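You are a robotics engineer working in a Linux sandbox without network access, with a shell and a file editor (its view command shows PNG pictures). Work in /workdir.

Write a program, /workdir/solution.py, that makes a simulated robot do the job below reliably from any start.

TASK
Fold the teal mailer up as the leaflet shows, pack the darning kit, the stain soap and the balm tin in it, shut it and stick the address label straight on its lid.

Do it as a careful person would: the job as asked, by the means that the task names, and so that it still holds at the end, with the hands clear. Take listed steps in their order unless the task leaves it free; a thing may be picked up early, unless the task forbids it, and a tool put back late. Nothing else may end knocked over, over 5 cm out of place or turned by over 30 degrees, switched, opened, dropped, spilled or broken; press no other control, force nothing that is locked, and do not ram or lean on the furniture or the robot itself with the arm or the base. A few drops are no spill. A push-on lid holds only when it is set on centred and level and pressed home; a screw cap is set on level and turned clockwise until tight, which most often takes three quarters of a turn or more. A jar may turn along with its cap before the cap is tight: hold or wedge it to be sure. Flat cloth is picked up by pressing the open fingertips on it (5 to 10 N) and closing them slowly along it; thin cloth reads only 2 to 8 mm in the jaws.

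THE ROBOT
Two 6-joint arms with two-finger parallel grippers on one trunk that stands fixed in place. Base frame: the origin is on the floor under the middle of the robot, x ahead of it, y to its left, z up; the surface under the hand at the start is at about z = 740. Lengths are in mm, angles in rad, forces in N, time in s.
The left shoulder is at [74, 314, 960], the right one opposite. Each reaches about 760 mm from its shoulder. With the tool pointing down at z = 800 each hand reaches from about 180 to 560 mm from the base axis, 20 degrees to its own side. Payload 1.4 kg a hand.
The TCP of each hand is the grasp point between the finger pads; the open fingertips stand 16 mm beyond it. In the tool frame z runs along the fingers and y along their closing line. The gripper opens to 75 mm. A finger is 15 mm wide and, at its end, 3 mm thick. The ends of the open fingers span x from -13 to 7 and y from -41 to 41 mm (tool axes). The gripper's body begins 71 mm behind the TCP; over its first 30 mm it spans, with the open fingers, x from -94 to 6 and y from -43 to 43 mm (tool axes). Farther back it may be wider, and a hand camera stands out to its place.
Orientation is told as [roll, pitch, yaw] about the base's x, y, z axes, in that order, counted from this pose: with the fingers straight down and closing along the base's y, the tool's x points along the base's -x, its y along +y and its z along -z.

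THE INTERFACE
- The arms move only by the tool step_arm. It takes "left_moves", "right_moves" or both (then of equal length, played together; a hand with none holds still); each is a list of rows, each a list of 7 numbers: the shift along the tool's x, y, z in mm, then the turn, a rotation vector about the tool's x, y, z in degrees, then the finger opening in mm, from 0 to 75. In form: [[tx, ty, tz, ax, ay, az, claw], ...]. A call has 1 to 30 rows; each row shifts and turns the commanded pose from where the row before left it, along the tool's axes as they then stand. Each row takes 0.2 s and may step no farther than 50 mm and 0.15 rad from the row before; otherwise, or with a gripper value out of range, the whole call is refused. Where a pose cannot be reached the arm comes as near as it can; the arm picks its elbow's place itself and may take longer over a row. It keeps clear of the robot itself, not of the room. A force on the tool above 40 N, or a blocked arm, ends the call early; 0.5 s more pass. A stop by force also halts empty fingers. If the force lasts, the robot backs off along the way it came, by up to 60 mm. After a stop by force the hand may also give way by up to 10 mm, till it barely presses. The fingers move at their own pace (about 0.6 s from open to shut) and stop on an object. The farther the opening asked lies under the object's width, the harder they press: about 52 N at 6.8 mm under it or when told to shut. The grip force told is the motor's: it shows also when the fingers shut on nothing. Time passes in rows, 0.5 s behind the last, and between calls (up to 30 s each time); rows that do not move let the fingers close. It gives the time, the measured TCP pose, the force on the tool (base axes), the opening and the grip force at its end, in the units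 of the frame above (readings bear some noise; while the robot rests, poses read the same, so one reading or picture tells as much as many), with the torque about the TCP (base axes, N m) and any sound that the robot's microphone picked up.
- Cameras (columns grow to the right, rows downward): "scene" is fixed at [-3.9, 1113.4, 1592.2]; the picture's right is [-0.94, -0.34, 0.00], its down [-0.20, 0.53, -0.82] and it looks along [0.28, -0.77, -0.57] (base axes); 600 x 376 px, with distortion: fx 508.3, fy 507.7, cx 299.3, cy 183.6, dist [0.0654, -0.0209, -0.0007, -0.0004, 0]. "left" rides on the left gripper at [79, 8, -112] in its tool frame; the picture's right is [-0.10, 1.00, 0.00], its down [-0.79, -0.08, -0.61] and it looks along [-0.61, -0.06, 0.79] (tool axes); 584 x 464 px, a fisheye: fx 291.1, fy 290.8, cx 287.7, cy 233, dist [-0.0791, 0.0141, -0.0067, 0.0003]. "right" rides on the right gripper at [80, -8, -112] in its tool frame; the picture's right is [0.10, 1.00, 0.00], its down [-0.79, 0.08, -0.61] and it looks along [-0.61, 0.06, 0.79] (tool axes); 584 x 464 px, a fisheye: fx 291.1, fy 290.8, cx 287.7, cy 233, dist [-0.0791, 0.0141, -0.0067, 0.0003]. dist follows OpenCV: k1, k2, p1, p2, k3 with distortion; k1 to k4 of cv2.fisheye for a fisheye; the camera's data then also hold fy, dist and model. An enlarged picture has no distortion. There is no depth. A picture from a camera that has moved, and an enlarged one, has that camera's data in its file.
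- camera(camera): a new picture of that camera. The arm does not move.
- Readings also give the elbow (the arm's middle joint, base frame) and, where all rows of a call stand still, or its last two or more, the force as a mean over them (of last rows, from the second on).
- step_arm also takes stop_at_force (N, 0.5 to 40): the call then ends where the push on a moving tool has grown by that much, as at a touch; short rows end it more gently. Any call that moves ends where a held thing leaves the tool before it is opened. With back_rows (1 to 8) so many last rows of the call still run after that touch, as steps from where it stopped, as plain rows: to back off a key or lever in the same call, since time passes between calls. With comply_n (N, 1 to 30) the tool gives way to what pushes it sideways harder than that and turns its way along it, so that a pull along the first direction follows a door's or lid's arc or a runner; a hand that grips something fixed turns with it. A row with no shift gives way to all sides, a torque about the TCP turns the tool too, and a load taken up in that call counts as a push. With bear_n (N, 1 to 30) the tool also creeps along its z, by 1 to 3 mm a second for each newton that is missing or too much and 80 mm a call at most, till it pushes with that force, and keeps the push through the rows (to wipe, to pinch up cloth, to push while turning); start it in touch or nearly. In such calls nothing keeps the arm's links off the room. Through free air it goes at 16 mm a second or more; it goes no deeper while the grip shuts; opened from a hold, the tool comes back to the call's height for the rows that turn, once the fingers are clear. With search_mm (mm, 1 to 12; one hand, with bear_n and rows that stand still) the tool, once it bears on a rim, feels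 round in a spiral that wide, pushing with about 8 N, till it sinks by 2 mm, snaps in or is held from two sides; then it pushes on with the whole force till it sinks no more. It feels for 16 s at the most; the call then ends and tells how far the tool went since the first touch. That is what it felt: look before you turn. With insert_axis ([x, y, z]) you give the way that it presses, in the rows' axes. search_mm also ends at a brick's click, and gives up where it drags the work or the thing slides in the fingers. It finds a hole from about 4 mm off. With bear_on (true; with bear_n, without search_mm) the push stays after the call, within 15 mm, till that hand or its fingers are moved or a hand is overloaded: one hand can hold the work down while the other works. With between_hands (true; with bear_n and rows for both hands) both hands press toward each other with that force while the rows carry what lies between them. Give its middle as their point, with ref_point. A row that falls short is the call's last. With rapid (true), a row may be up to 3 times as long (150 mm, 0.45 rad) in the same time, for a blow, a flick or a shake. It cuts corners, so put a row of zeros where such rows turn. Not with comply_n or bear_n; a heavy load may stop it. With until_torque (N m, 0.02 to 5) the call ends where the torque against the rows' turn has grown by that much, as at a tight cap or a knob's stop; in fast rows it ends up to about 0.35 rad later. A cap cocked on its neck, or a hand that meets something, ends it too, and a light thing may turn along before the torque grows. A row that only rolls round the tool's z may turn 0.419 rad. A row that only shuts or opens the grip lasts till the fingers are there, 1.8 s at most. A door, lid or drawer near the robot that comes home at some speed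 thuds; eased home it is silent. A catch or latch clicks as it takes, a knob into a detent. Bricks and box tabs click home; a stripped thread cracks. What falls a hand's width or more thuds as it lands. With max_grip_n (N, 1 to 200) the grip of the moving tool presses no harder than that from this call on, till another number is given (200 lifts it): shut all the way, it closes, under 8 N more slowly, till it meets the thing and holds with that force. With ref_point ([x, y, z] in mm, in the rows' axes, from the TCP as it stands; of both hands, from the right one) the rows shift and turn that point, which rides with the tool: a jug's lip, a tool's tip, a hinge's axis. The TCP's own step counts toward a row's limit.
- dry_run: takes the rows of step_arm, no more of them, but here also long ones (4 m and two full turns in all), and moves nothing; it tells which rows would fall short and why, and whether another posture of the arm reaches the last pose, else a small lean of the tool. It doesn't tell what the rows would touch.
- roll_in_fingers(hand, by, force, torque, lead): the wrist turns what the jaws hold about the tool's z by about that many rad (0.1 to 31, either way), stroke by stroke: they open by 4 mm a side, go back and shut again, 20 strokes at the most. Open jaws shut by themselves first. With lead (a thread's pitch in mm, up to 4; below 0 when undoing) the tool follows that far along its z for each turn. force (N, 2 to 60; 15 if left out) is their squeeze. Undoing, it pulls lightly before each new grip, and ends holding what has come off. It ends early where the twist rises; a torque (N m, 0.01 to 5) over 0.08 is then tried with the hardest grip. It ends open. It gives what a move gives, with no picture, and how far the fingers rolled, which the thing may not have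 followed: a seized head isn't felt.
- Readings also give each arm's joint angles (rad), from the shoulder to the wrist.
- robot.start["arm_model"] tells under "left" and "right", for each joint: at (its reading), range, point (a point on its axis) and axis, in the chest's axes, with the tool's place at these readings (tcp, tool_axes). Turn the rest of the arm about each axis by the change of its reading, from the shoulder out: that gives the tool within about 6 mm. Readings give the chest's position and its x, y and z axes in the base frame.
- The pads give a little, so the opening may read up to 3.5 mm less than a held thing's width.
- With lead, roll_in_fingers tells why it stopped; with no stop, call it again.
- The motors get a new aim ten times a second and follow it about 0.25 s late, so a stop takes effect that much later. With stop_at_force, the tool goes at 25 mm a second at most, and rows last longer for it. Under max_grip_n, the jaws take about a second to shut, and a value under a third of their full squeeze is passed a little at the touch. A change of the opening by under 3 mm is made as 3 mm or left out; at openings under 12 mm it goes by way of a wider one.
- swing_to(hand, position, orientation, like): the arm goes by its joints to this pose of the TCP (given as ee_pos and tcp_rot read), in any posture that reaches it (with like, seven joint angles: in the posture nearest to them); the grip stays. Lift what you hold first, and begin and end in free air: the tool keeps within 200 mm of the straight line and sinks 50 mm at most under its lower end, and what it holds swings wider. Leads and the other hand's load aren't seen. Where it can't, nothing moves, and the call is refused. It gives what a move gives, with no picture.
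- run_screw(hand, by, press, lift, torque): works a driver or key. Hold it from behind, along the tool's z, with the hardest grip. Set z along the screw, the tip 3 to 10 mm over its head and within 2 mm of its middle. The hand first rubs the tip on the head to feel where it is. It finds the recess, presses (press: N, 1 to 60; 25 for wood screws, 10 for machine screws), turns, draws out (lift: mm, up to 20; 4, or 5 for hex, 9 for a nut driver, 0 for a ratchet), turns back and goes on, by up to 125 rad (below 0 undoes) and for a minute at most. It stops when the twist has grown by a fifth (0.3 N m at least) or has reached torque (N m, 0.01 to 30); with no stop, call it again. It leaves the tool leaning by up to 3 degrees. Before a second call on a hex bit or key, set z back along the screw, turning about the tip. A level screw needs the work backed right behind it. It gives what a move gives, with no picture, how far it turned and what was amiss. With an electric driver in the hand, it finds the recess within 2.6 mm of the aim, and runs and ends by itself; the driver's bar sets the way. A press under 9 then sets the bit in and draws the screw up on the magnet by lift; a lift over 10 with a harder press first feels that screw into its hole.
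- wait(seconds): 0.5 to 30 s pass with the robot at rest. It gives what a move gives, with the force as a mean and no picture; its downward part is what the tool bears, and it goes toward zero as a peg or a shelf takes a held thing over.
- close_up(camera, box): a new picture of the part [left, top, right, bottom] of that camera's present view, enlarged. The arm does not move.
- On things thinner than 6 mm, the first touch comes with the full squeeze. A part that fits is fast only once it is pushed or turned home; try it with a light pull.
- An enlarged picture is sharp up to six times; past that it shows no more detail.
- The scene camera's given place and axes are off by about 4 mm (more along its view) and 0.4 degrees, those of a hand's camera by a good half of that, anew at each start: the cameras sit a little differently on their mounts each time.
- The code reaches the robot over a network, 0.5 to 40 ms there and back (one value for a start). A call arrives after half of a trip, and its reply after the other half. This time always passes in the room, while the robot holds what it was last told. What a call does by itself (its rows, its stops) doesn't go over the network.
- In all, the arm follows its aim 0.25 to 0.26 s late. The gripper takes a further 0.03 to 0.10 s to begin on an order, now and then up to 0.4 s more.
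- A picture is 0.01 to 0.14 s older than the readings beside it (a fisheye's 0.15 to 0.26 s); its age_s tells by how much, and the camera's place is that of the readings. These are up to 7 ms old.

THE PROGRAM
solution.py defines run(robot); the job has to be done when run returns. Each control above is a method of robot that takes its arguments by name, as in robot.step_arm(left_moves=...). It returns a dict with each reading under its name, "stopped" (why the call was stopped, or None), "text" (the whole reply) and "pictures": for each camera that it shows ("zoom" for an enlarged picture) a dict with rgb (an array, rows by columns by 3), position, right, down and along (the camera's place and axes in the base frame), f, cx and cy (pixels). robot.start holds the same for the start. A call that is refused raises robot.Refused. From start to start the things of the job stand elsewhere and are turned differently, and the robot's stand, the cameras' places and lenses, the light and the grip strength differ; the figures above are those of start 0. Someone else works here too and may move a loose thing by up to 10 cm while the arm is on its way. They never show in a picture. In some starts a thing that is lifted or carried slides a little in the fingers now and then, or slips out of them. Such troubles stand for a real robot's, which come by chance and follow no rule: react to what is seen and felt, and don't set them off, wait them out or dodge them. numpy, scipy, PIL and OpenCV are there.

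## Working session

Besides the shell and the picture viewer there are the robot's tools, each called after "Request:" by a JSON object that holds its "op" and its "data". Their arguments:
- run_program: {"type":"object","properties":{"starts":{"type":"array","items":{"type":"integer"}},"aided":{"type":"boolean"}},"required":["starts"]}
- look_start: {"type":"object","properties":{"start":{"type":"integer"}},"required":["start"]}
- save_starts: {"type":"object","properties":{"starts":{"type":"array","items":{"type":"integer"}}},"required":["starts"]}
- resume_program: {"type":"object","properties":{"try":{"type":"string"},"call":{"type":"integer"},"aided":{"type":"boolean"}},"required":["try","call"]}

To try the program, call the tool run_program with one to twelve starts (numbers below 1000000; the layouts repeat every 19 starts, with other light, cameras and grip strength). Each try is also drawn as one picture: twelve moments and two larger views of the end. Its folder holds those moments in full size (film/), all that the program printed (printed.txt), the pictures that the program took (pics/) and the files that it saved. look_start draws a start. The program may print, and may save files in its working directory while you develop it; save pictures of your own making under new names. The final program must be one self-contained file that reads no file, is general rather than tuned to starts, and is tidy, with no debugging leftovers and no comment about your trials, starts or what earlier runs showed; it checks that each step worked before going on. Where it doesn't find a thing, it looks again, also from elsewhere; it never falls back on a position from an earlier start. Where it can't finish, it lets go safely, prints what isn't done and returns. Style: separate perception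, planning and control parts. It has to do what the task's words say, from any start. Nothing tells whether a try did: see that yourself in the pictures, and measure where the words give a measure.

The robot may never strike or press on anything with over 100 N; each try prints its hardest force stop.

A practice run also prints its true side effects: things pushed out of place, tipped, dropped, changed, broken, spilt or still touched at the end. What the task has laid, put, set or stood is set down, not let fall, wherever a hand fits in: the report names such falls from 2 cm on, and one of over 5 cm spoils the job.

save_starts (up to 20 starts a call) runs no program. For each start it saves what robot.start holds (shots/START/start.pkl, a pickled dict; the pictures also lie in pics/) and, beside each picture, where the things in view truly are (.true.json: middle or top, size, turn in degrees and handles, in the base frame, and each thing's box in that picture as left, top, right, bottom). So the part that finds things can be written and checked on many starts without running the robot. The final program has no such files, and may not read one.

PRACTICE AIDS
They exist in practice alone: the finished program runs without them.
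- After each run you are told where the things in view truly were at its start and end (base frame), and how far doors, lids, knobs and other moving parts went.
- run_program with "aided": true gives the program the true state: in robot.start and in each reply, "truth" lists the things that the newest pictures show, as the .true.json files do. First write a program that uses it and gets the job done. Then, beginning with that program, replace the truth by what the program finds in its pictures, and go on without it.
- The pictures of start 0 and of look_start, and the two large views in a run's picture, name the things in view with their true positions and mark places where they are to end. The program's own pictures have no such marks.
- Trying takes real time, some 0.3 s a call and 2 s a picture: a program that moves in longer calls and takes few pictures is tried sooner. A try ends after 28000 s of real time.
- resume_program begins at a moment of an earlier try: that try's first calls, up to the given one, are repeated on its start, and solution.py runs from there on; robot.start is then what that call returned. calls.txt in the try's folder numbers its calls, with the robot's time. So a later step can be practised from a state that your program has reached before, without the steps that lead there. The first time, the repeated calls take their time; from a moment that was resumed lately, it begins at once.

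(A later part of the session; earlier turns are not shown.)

View /tmp/check.png

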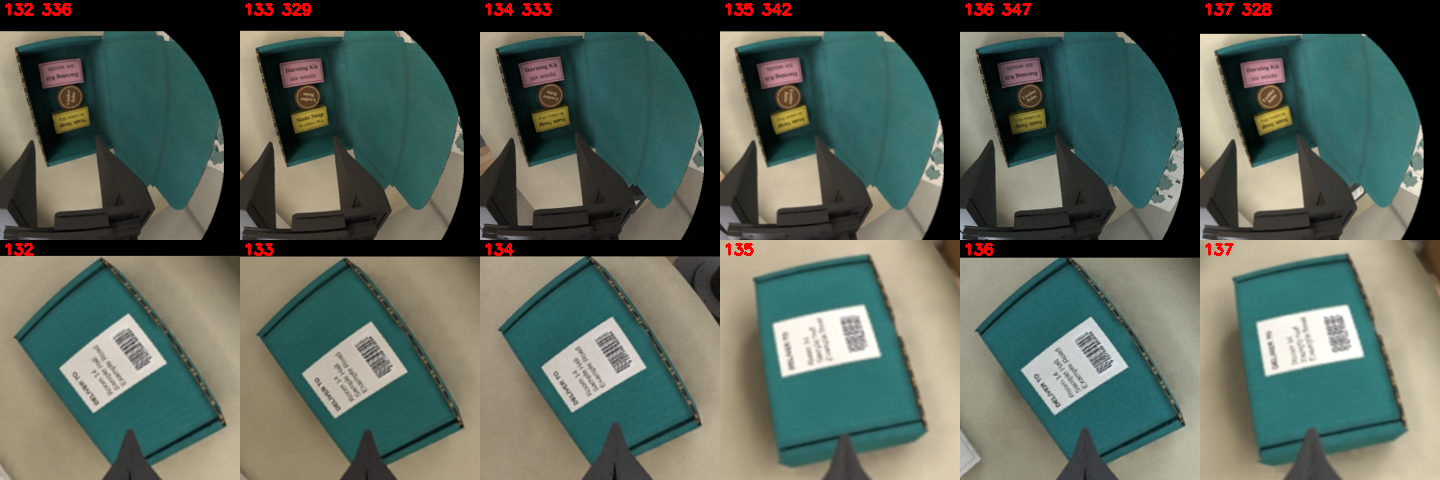

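Request:
{"op": "run_program", "data": {"starts": [138,139,140,141,142,143]}}

```text
start 138: the program ran to its end; ended at 899 s after 422 calls; force stops 0; side effects: none; picture: runs/153_start138/film.png
truly, at the start (base frame, mm): teal mailer middle [240.0, -27.0, 741.0], turned -94.0 degrees; darning kit middle [262.0, 427.0, 748.0], turned 163.0 degrees; teal mailer inside top [244.0, -27.0, 743.0], turned -94.0 degrees; stain soap middle [458.0, 244.0, 748.0], turned 19.0 degrees; balm tin middle [577.0, 145.0, 748.0], turned -99.0 degrees; address label middle [425.0, -346.0, 815.0], turned -104.0 degrees; teal mailer right back ear middle [326.0, -162.0, 741.0], turned to 0.0 degrees (shut 90.0, open 0.0); teal mailer back wall middle [338.0, -34.0, 741.0], turned to -0.0 degrees (shut 90.0, open 0.0); teal mailer left inner wall middle [256.0, 184.0, 741.0], turned to 0.0 degrees (shut 90.0, open 0.0); teal mailer right outer wall middle [229.0, -164.0, 741.0], turned to 0.0 degrees (shut 90.0, open 0.0); teal mailer left wall top middle [253.0, 148.0, 741.0], turned to 0.0 degrees (shut 90.0, open 0.0); teal mailer left back ear middle [346.0, 94.0, 741.0], turned to 0.0 degrees (shut 90.0, open 0.0); teal mailer right lid wing middle [426.0, -159.0, 741.0], turned to 0.0 degrees (shut 90.0, open 0.0); teal mailer right wall top middle [226.0, -201.0, 741.0], turned to 0.0 degrees (shut 90.0, open 0.0); teal mailer left outer wall middle [250.0, 110.0, 741.0], turned to 0.0 degrees (shut 90.0, open 0.0); teal mailer lid middle [434.0, -42.0, 741.0], turned to -0.0 degrees (shut 90.0, open 0.0)
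truly, at the end (base frame, mm): teal mailer middle [398.0, 40.0, 741.0], turned -92.0 degrees; teal mailer inside top [402.0, 40.0, 743.0], turned -92.0 degrees; stain soap middle [396.0, -6.0, 751.0], turned 1.0 degrees; balm tin middle [400.0, 42.0, 751.0], turned -171.0 degrees; address label middle [398.0, 40.0, 809.0], turned -92.0 degrees; label feeder middle [461.0, -356.0, 777.0], turned -105.0 degrees; teal mailer left wall top middle [403.0, 140.0, 809.0], turned to 92.5 degrees (shut 90.0, open 0.0); teal mailer left front ear middle [367.0, 142.0, 775.0], turned to 89.6 degrees (shut 90.0, open 0.0); teal mailer left outer wall middle [403.0, 144.0, 776.0], turned to 89.6 degrees (shut 90.0, open 0.0); teal mailer left inner wall middle [403.0, 136.0, 776.0], turned to 86.9 degrees (shut 90.0, open 0.0); teal mailer left lid wing middle [403.0, 127.0, 782.0], turned to 102.5 degrees (shut 90.0, open 0.0); teal mailer left back ear middle [437.0, 139.0, 774.0], turned to 89.6 degrees (shut 90.0, open 0.0); teal mailer right wall top middle [394.0, -60.0, 809.0], turned to 91.1 degrees (shut 90.0, open 0.0); teal mailer right front ear middle [359.0, -58.0, 775.0], turned to 89.6 degrees (shut 90.0, open 0.0); teal mailer right outer wall middle [394.0, -63.0, 776.0], turned to 89.6 degrees (shut 90.0, open 0.0); teal mailer right inner wall middle [394.0, -56.0, 776.0], turned to 88.3 degrees (shut 90.0, open 0.0)
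truly, parts that move: teal mailer right back ear turns from 90 (shut) to 0 (open) degrees: 0 at the start, -77.5 to 161.7 on the way, 89.6 at the end; teal mailer back wall turns from 90 (shut) to 0 (open) degrees: -0 at the start, -0 to 161.9 on the way, 91.1 at the end; teal mailer left inner wall turns from 90 (shut) to 0 (open) degrees: 0 at the start, 0 to 105.4 on the way, 86.9 at the end; teal mailer right outer wall turns from 90 (shut) to 0 (open) degrees: 0 at the start, -2.2 to 90.4 on the way, 89.6 at the end; teal mailer left wall top turns from 90 (shut) to 0 (open) degrees: 0 at the start, 0 to 97.8 on the way, 92.5 at the end; teal mailer left back ear turns from 90 (shut) to 0 (open) degrees: 0 at the start, -77.5 to 159.7 on the way, 89.6 at the end; teal mailer right lid wing turns from 90 (shut) to 0 (open) degrees: 0 at the start, 0 to 172 on the way, 103.2 at the end; teal mailer right wall top turns from 90 (shut) to 0 (open) degrees: 0 at the start, 0 to 97.8 on the way, 91.1 at the end
The mailer is folded, packed, shut and labelled.

start 139: the program ran to its end; ended at 910 s after 426 calls; force stops 0; side effects: none; picture: runs/153_start139/film.png
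truly, at the start (base frame, mm): teal mailer middle [407.0, 39.0, 741.0], turned -109.0 degrees; darning kit middle [587.0, 355.0, 748.0], turned -155.0 degrees; teal mailer inside top [411.0, 38.0, 743.0], turned -109.0 degrees; stain soap middle [350.0, 295.0, 748.0], turned 171.0 degrees; balm tin middle [472.0, 412.0, 748.0], turned 39.0 degrees; address label middle [462.0, -426.0, 815.0], turned -117.0 degrees; label feeder middle [496.0, -443.0, 777.0], turned -117.0 degrees; teal mailer left front ear middle [359.0, 192.0, 741.0], turned to -0.0 degrees (shut 90.0, open 0.0); teal mailer left wall top middle [465.0, 204.0, 741.0], turned to 0.0 degrees (shut 90.0, open 0.0); teal mailer left outer wall middle [453.0, 169.0, 741.0], turned to 0.0 degrees (shut 90.0, open 0.0); teal mailer left inner wall middle [478.0, 239.0, 741.0], turned to 0.0 degrees (shut 90.0, open 0.0); teal mailer right inner wall middle [337.0, -161.0, 741.0], turned to 0.0 degrees (shut 90.0, open 0.0); teal mailer front wall middle [315.0, 71.0, 741.0], turned to 0.0 degrees (shut 90.0, open 0.0); teal mailer right wall top middle [350.0, -126.0, 741.0], turned to 0.0 degrees (shut 90.0, open 0.0); teal mailer left back ear middle [541.0, 128.0, 741.0], turned to 0.0 degrees (shut 90.0, open 0.0); teal mailer right outer wall middle [362.0, -91.0, 741.0], turned to 0.0 degrees (shut 90.0, open 0.0)
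truly, at the end (base frame, mm): teal mailer middle [388.0, 33.0, 741.0], turned -90.0 degrees; darning kit middle [390.0, 83.0, 751.0], turned 178.0 degrees; teal mailer inside top [392.0, 33.0, 743.0], turned -90.0 degrees; stain soap middle [389.0, -12.0, 751.0], turned -176.0 degrees; balm tin middle [392.0, 34.0, 751.0], turned -28.0 degrees; address label middle [389.0, 32.0, 809.0], turned -90.0 degrees; label feeder middle [496.0, -443.0, 777.0], turned -117.0 degrees; teal mailer left wall top middle [389.0, 133.0, 810.0], turned to 87.4 degrees (shut 90.0, open 0.0); teal mailer left front ear middle [353.0, 133.0, 775.0], turned to 89.6 degrees (shut 90.0, open 0.0); teal mailer left outer wall middle [389.0, 136.0, 776.0], turned to 89.6 degrees (shut 90.0, open 0.0); teal mailer left inner wall middle [389.0, 129.0, 776.0], turned to 92.0 degrees (shut 90.0, open 0.0); teal mailer right wall top middle [387.0, -67.0, 809.0], turned to 91.9 degrees (shut 90.0, open 0.0); teal mailer right front ear middle [352.0, -67.0, 775.0], turned to 89.6 degrees (shut 90.0, open 0.0); teal mailer right outer wall middle [387.0, -71.0, 776.0], turned to 89.6 degrees (shut 90.0, open 0.0); teal mailer right inner wall middle [387.0, -63.0, 776.0], turned to 87.5 degrees (shut 90.0, open 0.0); teal mailer right lid wing middle [388.0, -53.0, 782.0], turned to 103.2 degrees (shut 90.0, open 0.0)
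truly, parts that move: teal mailer left front ear turns from 90 (shut) to 0 (open) degrees: -0 at the start, -0 to 154 on the way, 89.6 at the end; teal mailer left wall top turns from 90 (shut) to 0 (open) degrees: 0 at the start, 0 to 97.9 on the way, 87.4 at the end; teal mailer left outer wall turns from 90 (shut) to 0 (open) degrees: 0 at the start, -0.2 to 90.4 on the way, 89.6 at the end; teal mailer left inner wall turns from 90 (shut) to 0 (open) degrees: 0 at the start, 0 to 109 on the way, 92 at the end; teal mailer right inner wall turns from 90 (shut) to 0 (open) degrees: 0 at the start, 0 to 110.3 on the way, 87.5 at the end; teal mailer front wall turns from 90 (shut) to 0 (open) degrees: 0 at the start, 0 to 89.5 on the way, 89.3 at the end; teal mailer right wall top turns from 90 (shut) to 0 (open) degrees: 0 at the start, 0 to 97.8 on the way, 91.9 at the end; teal mailer left back ear turns from 90 (shut) to 0 (open) degrees: 0 at the start, -77.4 to 159.6 on the way, 89.6 at the end
The mailer is folded, packed, shut and labelled.

start 140: the program ran to its end; ended at 898 s after 411 calls; force stops 0; side effects: none; picture: runs/153_start140/film.png
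truly, at the start (base frame, mm): teal mailer middle [406.0, 30.0, 741.0], turned -70.0 degrees; darning kit middle [538.0, 412.0, 748.0], turned -142.0 degrees; teal mailer inside top [409.0, 32.0, 743.0], turned -70.0 degrees; stain soap middle [440.0, 423.0, 748.0], turned -103.0 degrees; balm tin middle [676.0, 329.0, 748.0], turned 122.0 degrees; address label middle [544.0, -217.0, 815.0], turned -110.0 degrees; teal mailer right front ear middle [357.0, -123.0, 741.0], turned to -0.0 degrees (shut 90.0, open 0.0); teal mailer right inner wall middle [476.0, -169.0, 741.0], turned to 0.0 degrees (shut 90.0, open 0.0); label feeder middle [579.0, -230.0, 777.0], turned -110.0 degrees; teal mailer right wall top middle [464.0, -134.0, 741.0], turned to 0.0 degrees (shut 90.0, open 0.0); teal mailer right outer wall middle [451.0, -99.0, 741.0], turned to 0.0 degrees (shut 90.0, open 0.0); teal mailer left inner wall middle [335.0, 230.0, 741.0], turned to 0.0 degrees (shut 90.0, open 0.0)
truly, at the end (base frame, mm): teal mailer middle [384.0, 10.0, 741.0], turned -95.0 degrees; balm tin middle [387.0, 11.0, 751.0], turned 41.0 degrees; address label middle [385.0, 8.0, 809.0], turned -95.0 degrees; teal mailer left wall top middle [393.0, 109.0, 809.0], turned to 91.3 degrees (shut 90.0, open 0.0); teal mailer left outer wall middle [393.0, 113.0, 776.0], turned to 89.6 degrees (shut 90.0, open 0.0); teal mailer left inner wall middle [393.0, 106.0, 776.0], turned to 88.1 degrees (shut 90.0, open 0.0); teal mailer left lid wing middle [392.0, 96.0, 782.0], turned to 102.5 degrees (shut 90.0, open 0.0); teal mailer right wall top middle [375.0, -90.0, 809.0], turned to 92.0 degrees (shut 90.0, open 0.0); teal mailer left back ear middle [427.0, 106.0, 774.0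], turned to 89.6 degrees (shut 90.0, open 0.0); teal mailer right front ear middle [339.0, -87.0, 775.0], turned to 89.6 degrees (shut 90.0, open 0.0); teal mailer right outer wall middle [374.0, -93.0, 776.0], turned to 89.6 degrees (shut 90.0, open 0.0); teal mailer right inner wall middle [375.0, -86.0, 776.0], turned to 87.3 degrees (shut 90.0, open 0.0); teal mailer right lid wing middle [376.0, -76.0, 782.0], turned to 103.2 degrees (shut 90.0, open 0.0); teal mailer right back ear middle [409.0, -93.0, 774.0], turned to 89.6 degrees (shut 90.0, open 0.0); label feeder middle [579.0, -230.0, 777.0], turned -110.0 degrees; teal mailer front wall middle [320.0, 16.0, 775.0], turned to 89.3 degrees (shut 90.0, open 0.0)
truly, parts that move: teal mailer right front ear turns from 90 (shut) to 0 (open) degrees: -0 at the start, -0 to 153.3 on the way, 89.6 at the end; teal mailer right inner wall turns from 90 (shut) to 0 (open) degrees: 0 at the start, 0 to 108.9 on the way, 87.3 at the end; teal mailer right wall top turns from 90 (shut) to 0 (open) degrees: 0 at the start, 0 to 98.1 on the way, 92 at the end; teal mailer right outer wall turns from 90 (shut) to 0 (open) degrees: 0 at the start, -2.2 to 90.4 on the way, 89.6 at the end; teal mailer left inner wall turns from 90 (shut) to 0 (open) degrees: 0 at the start, 0 to 111.2 on the way, 88.1 at the end; teal mailer back wall turns from 90 (shut) to 0 (open) degrees: -0 at the start, -0 to 161.9 on the way, 91 at the end; teal mailer front wall turns from 90 (shut) to 0 (open) degrees: 0 at the start, 0 to 89.5 on the way, 89.3 at the end; teal mailer left outer wall turns from 90 (shut) to 0 (open) degrees: 0 at the start, -0.2 to 90.4 on the way, 89.6 at the end
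The mailer is folded, packed, shut and labelled.

start 141: the program ran to its end; ended at 876 s after 397 calls; force stops 1, the hardest at 41 N; side effects: none; picture: runs/153_start141/film.png
truly, at the start (base frame, mm): teal mailer middle [375.0, 11.0, 741.0], turned -107.0 degrees; darning kit middle [364.0, 318.0, 748.0], turned -55.0 degrees; teal mailer inside top [379.0, 10.0, 743.0], turned -107.0 degrees; stain soap middle [547.0, 312.0, 748.0], turned -142.0 degrees; balm tin middle [652.0, 316.0, 748.0], turned 17.0 degrees; address label middle [439.0, -367.0, 815.0], turned -68.0 degrees; teal mailer left front ear middle [320.0, 162.0, 741.0], turned to -0.0 degrees (shut 90.0, open 0.0); teal mailer left wall top middle [426.0, 178.0, 741.0], turned to 0.0 degrees (shut 90.0, open 0.0); teal mailer left inner wall middle [437.0, 213.0, 741.0], turned to 0.0 degrees (shut 90.0, open 0.0); teal mailer left outer wall middle [415.0, 142.0, 741.0], turned to 0.0 degrees (shut 90.0, open 0.0); teal mailer right front ear middle [245.0, -84.0, 741.0], turned to -0.0 degrees (shut 90.0, open 0.0); teal mailer right outer wall middle [334.0, -121.0, 741.0], turned to 0.0 degrees (shut 90.0, open 0.0); teal mailer right wall top middle [324.0, -157.0, 741.0], turned to 0.0 degrees (shut 90.0, open 0.0); teal mailer front wall middle [281.0, 39.0, 741.0], turned to 0.0 degrees (shut 90.0, open 0.0); teal mailer right inner wall middle [313.0, -192.0, 741.0], turned to 0.0 degrees (shut 90.0, open 0.0); teal mailer left back ear middle [505.0, 105.0, 741.0], turned to 0.0 degrees (shut 90.0, open 0.0)
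truly, at the end (base frame, mm): teal mailer middle [406.0, 37.0, 741.0], turned -93.0 degrees; darning kit middle [406.0, 85.0, 751.0], turned -5.0 degrees; stain soap middle [400.0, -12.0, 751.0], turned 179.0 degrees; balm tin middle [408.0, 34.0, 751.0], turned -61.0 degrees; address label middle [441.0, -368.0, 815.0], turned -68.0 degrees; label feeder middle [474.0, -353.0, 777.0], turned -68.0 degrees; teal mailer left wall top middle [412.0, 137.0, 809.0], turned to 92.2 degrees (shut 90.0, open 0.0); teal mailer left front ear middle [376.0, 139.0, 775.0], turned to 89.6 degrees (shut 90.0, open 0.0); teal mailer left outer wall middle [412.0, 140.0, 776.0], turned to 89.6 degrees (shut 90.0, open 0.0); teal mailer left inner wall middle [412.0, 133.0, 776.0], turned to 87.2 degrees (shut 90.0, open 0.0); teal mailer left lid wing middle [412.0, 123.0, 782.0], turned to 102.4 degrees (shut 90.0, open 0.0); teal mailer left back ear middle [446.0, 135.0, 774.0], turned to 89.6 degrees (shut 90.0, open 0.0); teal mailer right wall top middle [401.0, -63.0, 809.0], turned to 93.2 degrees (shut 90.0, open 0.0); teal mailer right front ear middle [366.0, -61.0, 775.0], turned to 89.6 degrees (shut 90.0, open 0.0); teal mailer right outer wall middle [401.0, -67.0, 776.0], turned to 89.6 degrees (shut 90.0, open 0.0); teal mailer right inner wall middle [401.0, -60.0, 776.0], turned to 86.2 degrees (shut 90.0, open 0.0)
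truly, parts that move: teal mailer left front ear turns from 90 (shut) to 0 (open) degrees: -0 at the start, -0 to 158.2 on the way, 89.6 at the end; teal mailer left wall top turns from 90 (shut) to 0 (open) degrees: 0 at the start, 0 to 98.1 on the way, 92.2 at the end; teal mailer left inner wall turns from 90 (shut) to 0 (open) degrees: 0 at the start, 0 to 109.3 on the way, 87.2 at the end; teal mailer left outer wall turns from 90 (shut) to 0 (open) degrees: 0 at the start, -0.2 to 90.4 on the way, 89.6 at the end; teal mailer right front ear turns from 90 (shut) to 0 (open) degrees: -0 at the start, -0 to 152.5 on the way, 89.6 at the end; teal mailer right outer wall turns from 90 (shut) to 0 (open) degrees: 0 at the start, -0.8 to 90.4 on the way, 89.6 at the end; teal mailer right wall top turns from 90 (shut) to 0 (open) degrees: 0 at the start, 0 to 98.1 on the way, 93.2 at the end; teal mailer front wall turns from 90 (shut) to 0 (open) degrees: 0 at the start, 0 to 89.5 on the way, 89.4 at the end
Stopped: the right hand was stopped on its way. Not done: sticking the label on.

start 142: the program ran to its end; ended at 856 s after 399 calls; force stops 0; side effects: none; picture: runs/153_start142/film.png
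truly, at the start (base frame, mm): teal mailer middle [436.0, 37.0, 741.0], turned -104.0 degrees; darning kit middle [434.0, 381.0, 748.0], turned -53.0 degrees; teal mailer inside top [440.0, 36.0, 743.0], turned -104.0 degrees; stain soap middle [655.0, 276.0, 748.0], turned -172.0 degrees; balm tin middle [629.0, 367.0, 748.0], turned 85.0 degrees; address label middle [432.0, -355.0, 815.0], turned -90.0 degrees; teal mailer left front ear middle [373.0, 185.0, 741.0], turned to -0.0 degrees (shut 90.0, open 0.0); teal mailer left inner wall middle [486.0, 243.0, 741.0], turned to 0.0 degrees (shut 90.0, open 0.0); label feeder middle [470.0, -354.0, 777.0], turned -90.0 degrees; teal mailer left wall top middle [478.0, 207.0, 741.0], turned to 0.0 degrees (shut 90.0, open 0.0); teal mailer left outer wall middle [469.0, 171.0, 741.0], turned to 0.0 degrees (shut 90.0, open 0.0); teal mailer front wall middle [341.0, 60.0, 741.0], turned to 0.0 degrees (shut 90.0, open 0.0); teal mailer right inner wall middle [385.0, -168.0, 741.0], turned to 0.0 degrees (shut 90.0, open 0.0); teal mailer left back ear middle [560.0, 139.0, 741.0], turned to 0.0 degrees (shut 90.0, open 0.0); teal mailer right wall top middle [394.0, -133.0, 741.0], turned to 0.0 degrees (shut 90.0, open 0.0); teal mailer right outer wall middle [403.0, -96.0, 741.0], turned to 0.0 degrees (shut 90.0, open 0.0)
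truly, at the end (base frame, mm): teal mailer middle [394.0, 33.0, 741.0], turned -94.0 degrees; darning kit middle [392.0, 81.0, 751.0], turned -6.0 degrees; teal mailer inside top [398.0, 33.0, 743.0], turned -94.0 degrees; stain soap middle [386.0, -19.0, 751.0], turned 179.0 degrees; balm tin middle [392.0, 26.0, 751.0], turned 9.0 degrees; address label middle [394.0, 33.0, 809.0], turned -93.0 degrees; label feeder middle [470.0, -354.0, 777.0], turned -90.0 degrees; teal mailer left wall top middle [400.0, 133.0, 809.0], turned to 91.5 degrees (shut 90.0, open 0.0); teal mailer left front ear middle [364.0, 135.0, 775.0], turned to 89.6 degrees (shut 90.0, open 0.0); teal mailer left outer wall middle [400.0, 136.0, 776.0], turned to 89.6 degrees (shut 90.0, open 0.0); teal mailer left inner wall middle [399.0, 129.0, 776.0], turned to 87.9 degrees (shut 90.0, open 0.0); teal mailer left lid wing middle [399.0, 119.0, 782.0], turned to 102.5 degrees (shut 90.0, open 0.0); teal mailer left back ear middle [434.0, 131.0, 774.0], turned to 89.6 degrees (shut 90.0, open 0.0); teal mailer right wall top middle [387.0, -67.0, 809.0], turned to 92.7 degrees (shut 90.0, open 0.0); teal mailer right front ear middle [352.0, -65.0, 775.0], turned to 89.6 degrees (shut 90.0, open 0.0); teal mailer right outer wall middle [387.0, -70.0, 776.0], turned to 89.6 degrees (shut 90.0, open 0.0)
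truly, parts that move: teal mailer left front ear turns from 90 (shut) to 0 (open) degrees: -0 at the start, -0 to 151.5 on the way, 89.6 at the end; teal mailer left inner wall turns from 90 (shut) to 0 (open) degrees: 0 at the start, 0 to 109.2 on the way, 87.9 at the end; teal mailer left wall top turns from 90 (shut) to 0 (open) degrees: 0 at the start, 0 to 97.9 on the way, 91.5 at the end; teal mailer left outer wall turns from 90 (shut) to 0 (open) degrees: 0 at the start, -0.3 to 90.4 on the way, 89.6 at the end; teal mailer front wall turns from 90 (shut) to 0 (open) degrees: 0 at the start, 0 to 89.5 on the way, 89.4 at the end; teal mailer right inner wall turns from 90 (shut) to 0 (open) degrees: 0 at the start, 0 to 110.8 on the way, 86.7 at the end; teal mailer left back ear turns from 90 (shut) to 0 (open) degrees: 0 at the start, -77.2 to 158.4 on the way, 89.6 at the end; teal mailer right wall top turns from 90 (shut) to 0 (open) degrees: 0 at the start, 0 to 97.9 on the way, 92.7 at the end
The mailer is folded, packed, shut and labelled.

start 143: the program ran to its end; ended at 895 s after 423 calls; force stops 0; side effects: none; picture: runs/153_start143/film.png
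truly, at the start (base frame, mm): teal mailer middle [355.0, -101.0, 741.0], turned -77.0 degrees; darning kit middle [457.0, 308.0, 748.0], turned -3.0 degrees; teal mailer inside top [359.0, -100.0, 743.0], turned -77.0 degrees; stain soap middle [355.0, 352.0, 748.0], turned -60.0 degrees; balm tin middle [520.0, 210.0, 748.0], turned 162.0 degrees; address label middle [422.0, -401.0, 815.0], turned -100.0 degrees; teal mailer left inner wall middle [307.0, 105.0, 741.0], turned to 0.0 degrees (shut 90.0, open 0.0); teal mailer front wall middle [260.0, -123.0, 741.0], turned to 0.0 degrees (shut 90.0, open 0.0); teal mailer left wall top middle [315.0, 69.0, 741.0], turned to 0.0 degrees (shut 90.0, open 0.0); teal mailer left outer wall middle [324.0, 33.0, 741.0], turned to 0.0 degrees (shut 90.0, open 0.0); teal mailer right front ear middle [291.0, -248.0, 741.0], turned to -0.0 degrees (shut 90.0, open 0.0); teal mailer right outer wall middle [387.0, -235.0, 741.0], turned to 0.0 degrees (shut 90.0, open 0.0); teal mailer left front ear middle [232.0, 2.0, 741.0], turned to -0.0 degrees (shut 90.0, open 0.0); teal mailer left back ear middle [420.0, 47.0, 741.0], turned to 0.0 degrees (shut 90.0, open 0.0); teal mailer back wall middle [451.0, -78.0, 741.0], turned to -0.0 degrees (shut 90.0, open 0.0); teal mailer right wall top middle [395.0, -271.0, 741.0], turned to 0.0 degrees (shut 90.0, open 0.0)
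truly, at the end (base frame, mm): teal mailer middle [395.0, 28.0, 741.0], turned -94.0 degrees; darning kit middle [396.0, 77.0, 751.0], turned -4.0 degrees; teal mailer inside top [399.0, 28.0, 743.0], turned -94.0 degrees; balm tin middle [397.0, 27.0, 751.0], turned 90.0 degrees; address label middle [395.0, 26.0, 809.0], turned -94.0 degrees; label feeder middle [459.0, -408.0, 777.0], turned -100.0 degrees; teal mailer left wall top middle [402.0, 128.0, 809.0], turned to 90.8 degrees (shut 90.0, open 0.0); teal mailer left front ear middle [366.0, 130.0, 775.0], turned to 89.6 degrees (shut 90.0, open 0.0); teal mailer left outer wall middle [402.0, 131.0, 776.0], turned to 89.6 degrees (shut 90.0, open 0.0); teal mailer left inner wall middle [402.0, 124.0, 776.0], turned to 88.6 degrees (shut 90.0, open 0.0); teal mailer left lid wing middle [401.0, 114.0, 782.0], turned to 102.5 degrees (shut 90.0, open 0.0); teal mailer left back ear middle [436.0, 125.0, 774.0], turned to 89.6 degrees (shut 90.0, open 0.0); teal mailer right wall top middle [388.0, -72.0, 809.0], turned to 92.8 degrees (shut 90.0, open 0.0); teal mailer right front ear middle [352.0, -69.0, 775.0], turned to 89.6 degrees (shut 90.0, open 0.0); teal mailer right outer wall middle [387.0, -75.0, 776.0], turned to 89.6 degrees (shut 90.0, open 0.0); teal mailer right inner wall middle [388.0, -68.0, 776.0], turned to 86.6 degrees (shut 90.0, open 0.0)
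truly, parts that move: teal mailer left inner wall turns from 90 (shut) to 0 (open) degrees: 0 at the start, 0 to 111.3 on the way, 88.6 at the end; teal mailer front wall turns from 90 (shut) to 0 (open) degrees: 0 at the start, 0 to 89.6 on the way, 89.3 at the end; teal mailer left wall top turns from 90 (shut) to 0 (open) degrees: 0 at the start, 0 to 97.9 on the way, 90.8 at the end; teal mailer left outer wall turns from 90 (shut) to 0 (open) degrees: 0 at the start, -0.2 to 90.4 on the way, 89.6 at the end; teal mailer right front ear turns from 90 (shut) to 0 (open) degrees: -0 at the start, -0 to 151.8 on the way, 89.6 at the end; teal mailer right outer wall turns from 90 (shut) to 0 (open) degrees: 0 at the start, 0 to 90.4 on the way, 89.6 at the end; teal mailer left front ear turns from 90 (shut) to 0 (open) degrees: -0 at the start, -0 to 152.2 on the way, 89.6 at the end; teal mailer left back ear turns from 90 (shut) to 0 (open) degrees: 0 at the start, -77.2 to 163.3 on the way, 89.6 at the end
The mailer is folded, packed, shut and labelled.
```

```bash
cd /workdir && ls runs/153_start141 runs/153_start141/film; ls runs/153_start141/pics | tail -20; tail -25 runs/153_start141/calls.txt | cut -c1-260; cat runs/153_start141/printed.txt | tail
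```

```text
runs/153_start141:
calls.txt
film
film.png
pics
printed.txt
solution.py

runs/153_start141/film:
00_0s.png
01_25s.png
02_61s.png
03_106s.png
04_154s.png
05_195s.png
06_285s.png
07_356s.png
08_500s.png
09_619s.png
10_807s.png
11_876s.png
383_right.json
383_right.png
390_left.json
390_left.png
398_left.json
398_left.png
407_left.json
407_left.png
416_right.json
416_right.png
420_right.json
420_right.png
423_right.json
423_right.png
428_left.json
428_left.png
437_right.json
437_right.png
439_right.json
439_right.png
373 823.6 s step_arm
374 823.6 s camera
375 825.7 s step_arm
376 829.4 s step_arm
377 832.7 s step_arm
378 835.0 s step_arm
379 835.0 s camera
380 836.9 s step_arm
381 838.7 s step_arm
382 840.4 s step_arm
383 851.0 s wait
384 852.7 s step_arm
385 855.9 s step_arm
386 858.0 s step_arm
387 858.0 s camera
388 863.0 s step_arm
389 863.0 s camera
390 865.5 s step_arm
391 867.1 s step_arm
392 867.9 s step_arm
393 868.9 s step_arm
394 869.6 s step_arm
395 870.6 s step_arm
396 872.6 s step_arm
397 876.1 s step_arm
Stopped: the right hand was stopped on its way. Not done: sticking the label on.
```

```bash
cd /workdir && cat src/labelling.py
```

```text
from contextlib import suppress
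import numpy as np
from survey import *


class Labeller(Surveyor):
    """Takes the address label off its feeder with the right hand and sticks it on the lid."""

    def find_label(self):
        room = self.room
        T, misfit = fit_solid([self.view_from('right', room.label[:3, 3], (240, 360), (55, 90))], 'label', room.label)
        room.place_label(T if misfit < 3 else self.search('right', 'label'))

    def pick_label(self):
        """Pinches the end of the label that juts out and peels it off; gives the grip."""
        for attempt in range(4):
            self.find_label()
            grip = best_label_grip(self.mover.arms, self.room)
            near, pinch, lift = (placed(self.room.label, 'left', ways) for ways in pick_label_ways(grip))
            self.travel('right', near[0].T, near[0].opening, rest=2)
            T, misfit = fit_solid([self.eyes.take('right')], 'label', self.room.label, partly=True)
            if misfit < 4 and gap(T, self.room.label)[0] < 10 or attempt == 3:
                break
        self.mover.go('right', near[1:], speed=60, rest=2)
        self.mover.go('right', pinch, speed=15, rest=4)
        self.mover.go('right', lift, speed=50)
        return grip

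    def lid_frame(self):
        return self.room.mailer.T @ LABEL_ON_LID

    def label_in_hand(self, grip):
        """How far the label is shifted and turned from its proper place in the jaws; None where it is not there."""
        eyes, seen = [], []
        for turn in (18, 30, 10, 0):
            if eyes:
                self.rest('left')
            try:
                self.travel('right', self.lid_frame() @ show_label_way(grip, turn).T, rest=2, margin=15)
                view = self.view_from('left', apply(self.lid_frame(), (0, 0, 55)), (210, 320), (74, 90),
                                      shun=eyes, size=12)
            except Trouble:
                continue
            eyes.append(view.pose[:3, 3])
            fit = fit_mailer([view], self.room.mailer, LYING, {})
            if fit.support < 0.5:
                self.inspect('left')
                continue
            self.accept(fit, LYING)
            expected = self.mover['right'].pose @ held_label(grip)
            T, misfit = fit_on_lid(view, self.lid_frame(), hanging_label(LABEL_BITE), expected, (5, 10, 2, 1, 3, 10))
            if misfit < 1.2 + 0.4 * len(seen):
                error = inv(expected) @ T
                return pose((*error[:2, 3], 0), rot(EZ, heading(error)))
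            seen.append(T is not None)
        return None if seen and not any(seen) else np.eye(4)

    def stick_label(self):
        for attempt in range(3):
            self.rest('left')
            grip = self.pick_label()
            error = self.label_in_hand(grip)
            if error is not None:
                break
        else:
            raise Trouble('the label cannot be picked up')
        self.room.label = None
        lid = self.lid_frame()
        arc, away = (placed(lid, 'left', ways) for ways in lay_label_ways(grip))
        correction = held_label(grip) @ inv(error) @ inv(held_label(grip))
        arc, away = ([Way(way.T @ correction, way.opening) for way in ways] for ways in (arc, away))
        self.travel('left', lid @ shifted(hold_label_way(60).T, (20, 40, 0)), 0)
        self.mover.go('right', arc[0], speed=80)
        self.mover.go('right', arc[1:], speed=40, rest=2)
        hold = placed(lid, 'left', [hold_label_way(30), hold_label_way(3), hold_label_way(0, 4)])
        self.mover.go('left', hold, speed=60, rest=2)
        self.mover.go('right', away[0], rest=2)
        self.mover.go('right', away[1:], speed=40)
        self.mover.go('left', placed(lid, 'left', [hold_label_way(0), hold_label_way(40)]), speed=60)
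        self.rest('right')

    def smooth_label(self):
        """Presses the label on all over, and looks how it lies."""
        lid = self.lid_frame()
        self.travel('left', lid @ smooth_label_way(30, 0, 45).T, 0)
        for x, y in ((30, -15), (30, 15), (0, 15), (0, -15), (-30, -15), (-30, 15)):
            above, near, on = placed(lid, 'left', [smooth_label_way(x, y, z) for z in (22, 8, 0)])
            self.mover.go('left', [above, near], speed=60)
            with suppress(Stopped):
                self.mover.go('left', on, speed=20)
                self.mover.press('left', 6, rest=3)
            self.mover.go('left', [Way(push=NO_PUSH), above], speed=60)
        view = self.inspect('left', slopes=(60, 88)).views[-1]
        lid = self.lid_frame()
        T, misfit = fit_on_lid(view, lid, corners_of('label'), lid, (30, 30, 2, 0, 0, 30))
        self.rest('left')
        if misfit > 4 or abs(heading(inv(lid) @ T)) > 8:
            raise Trouble('the label does not lie straight on the lid')
```

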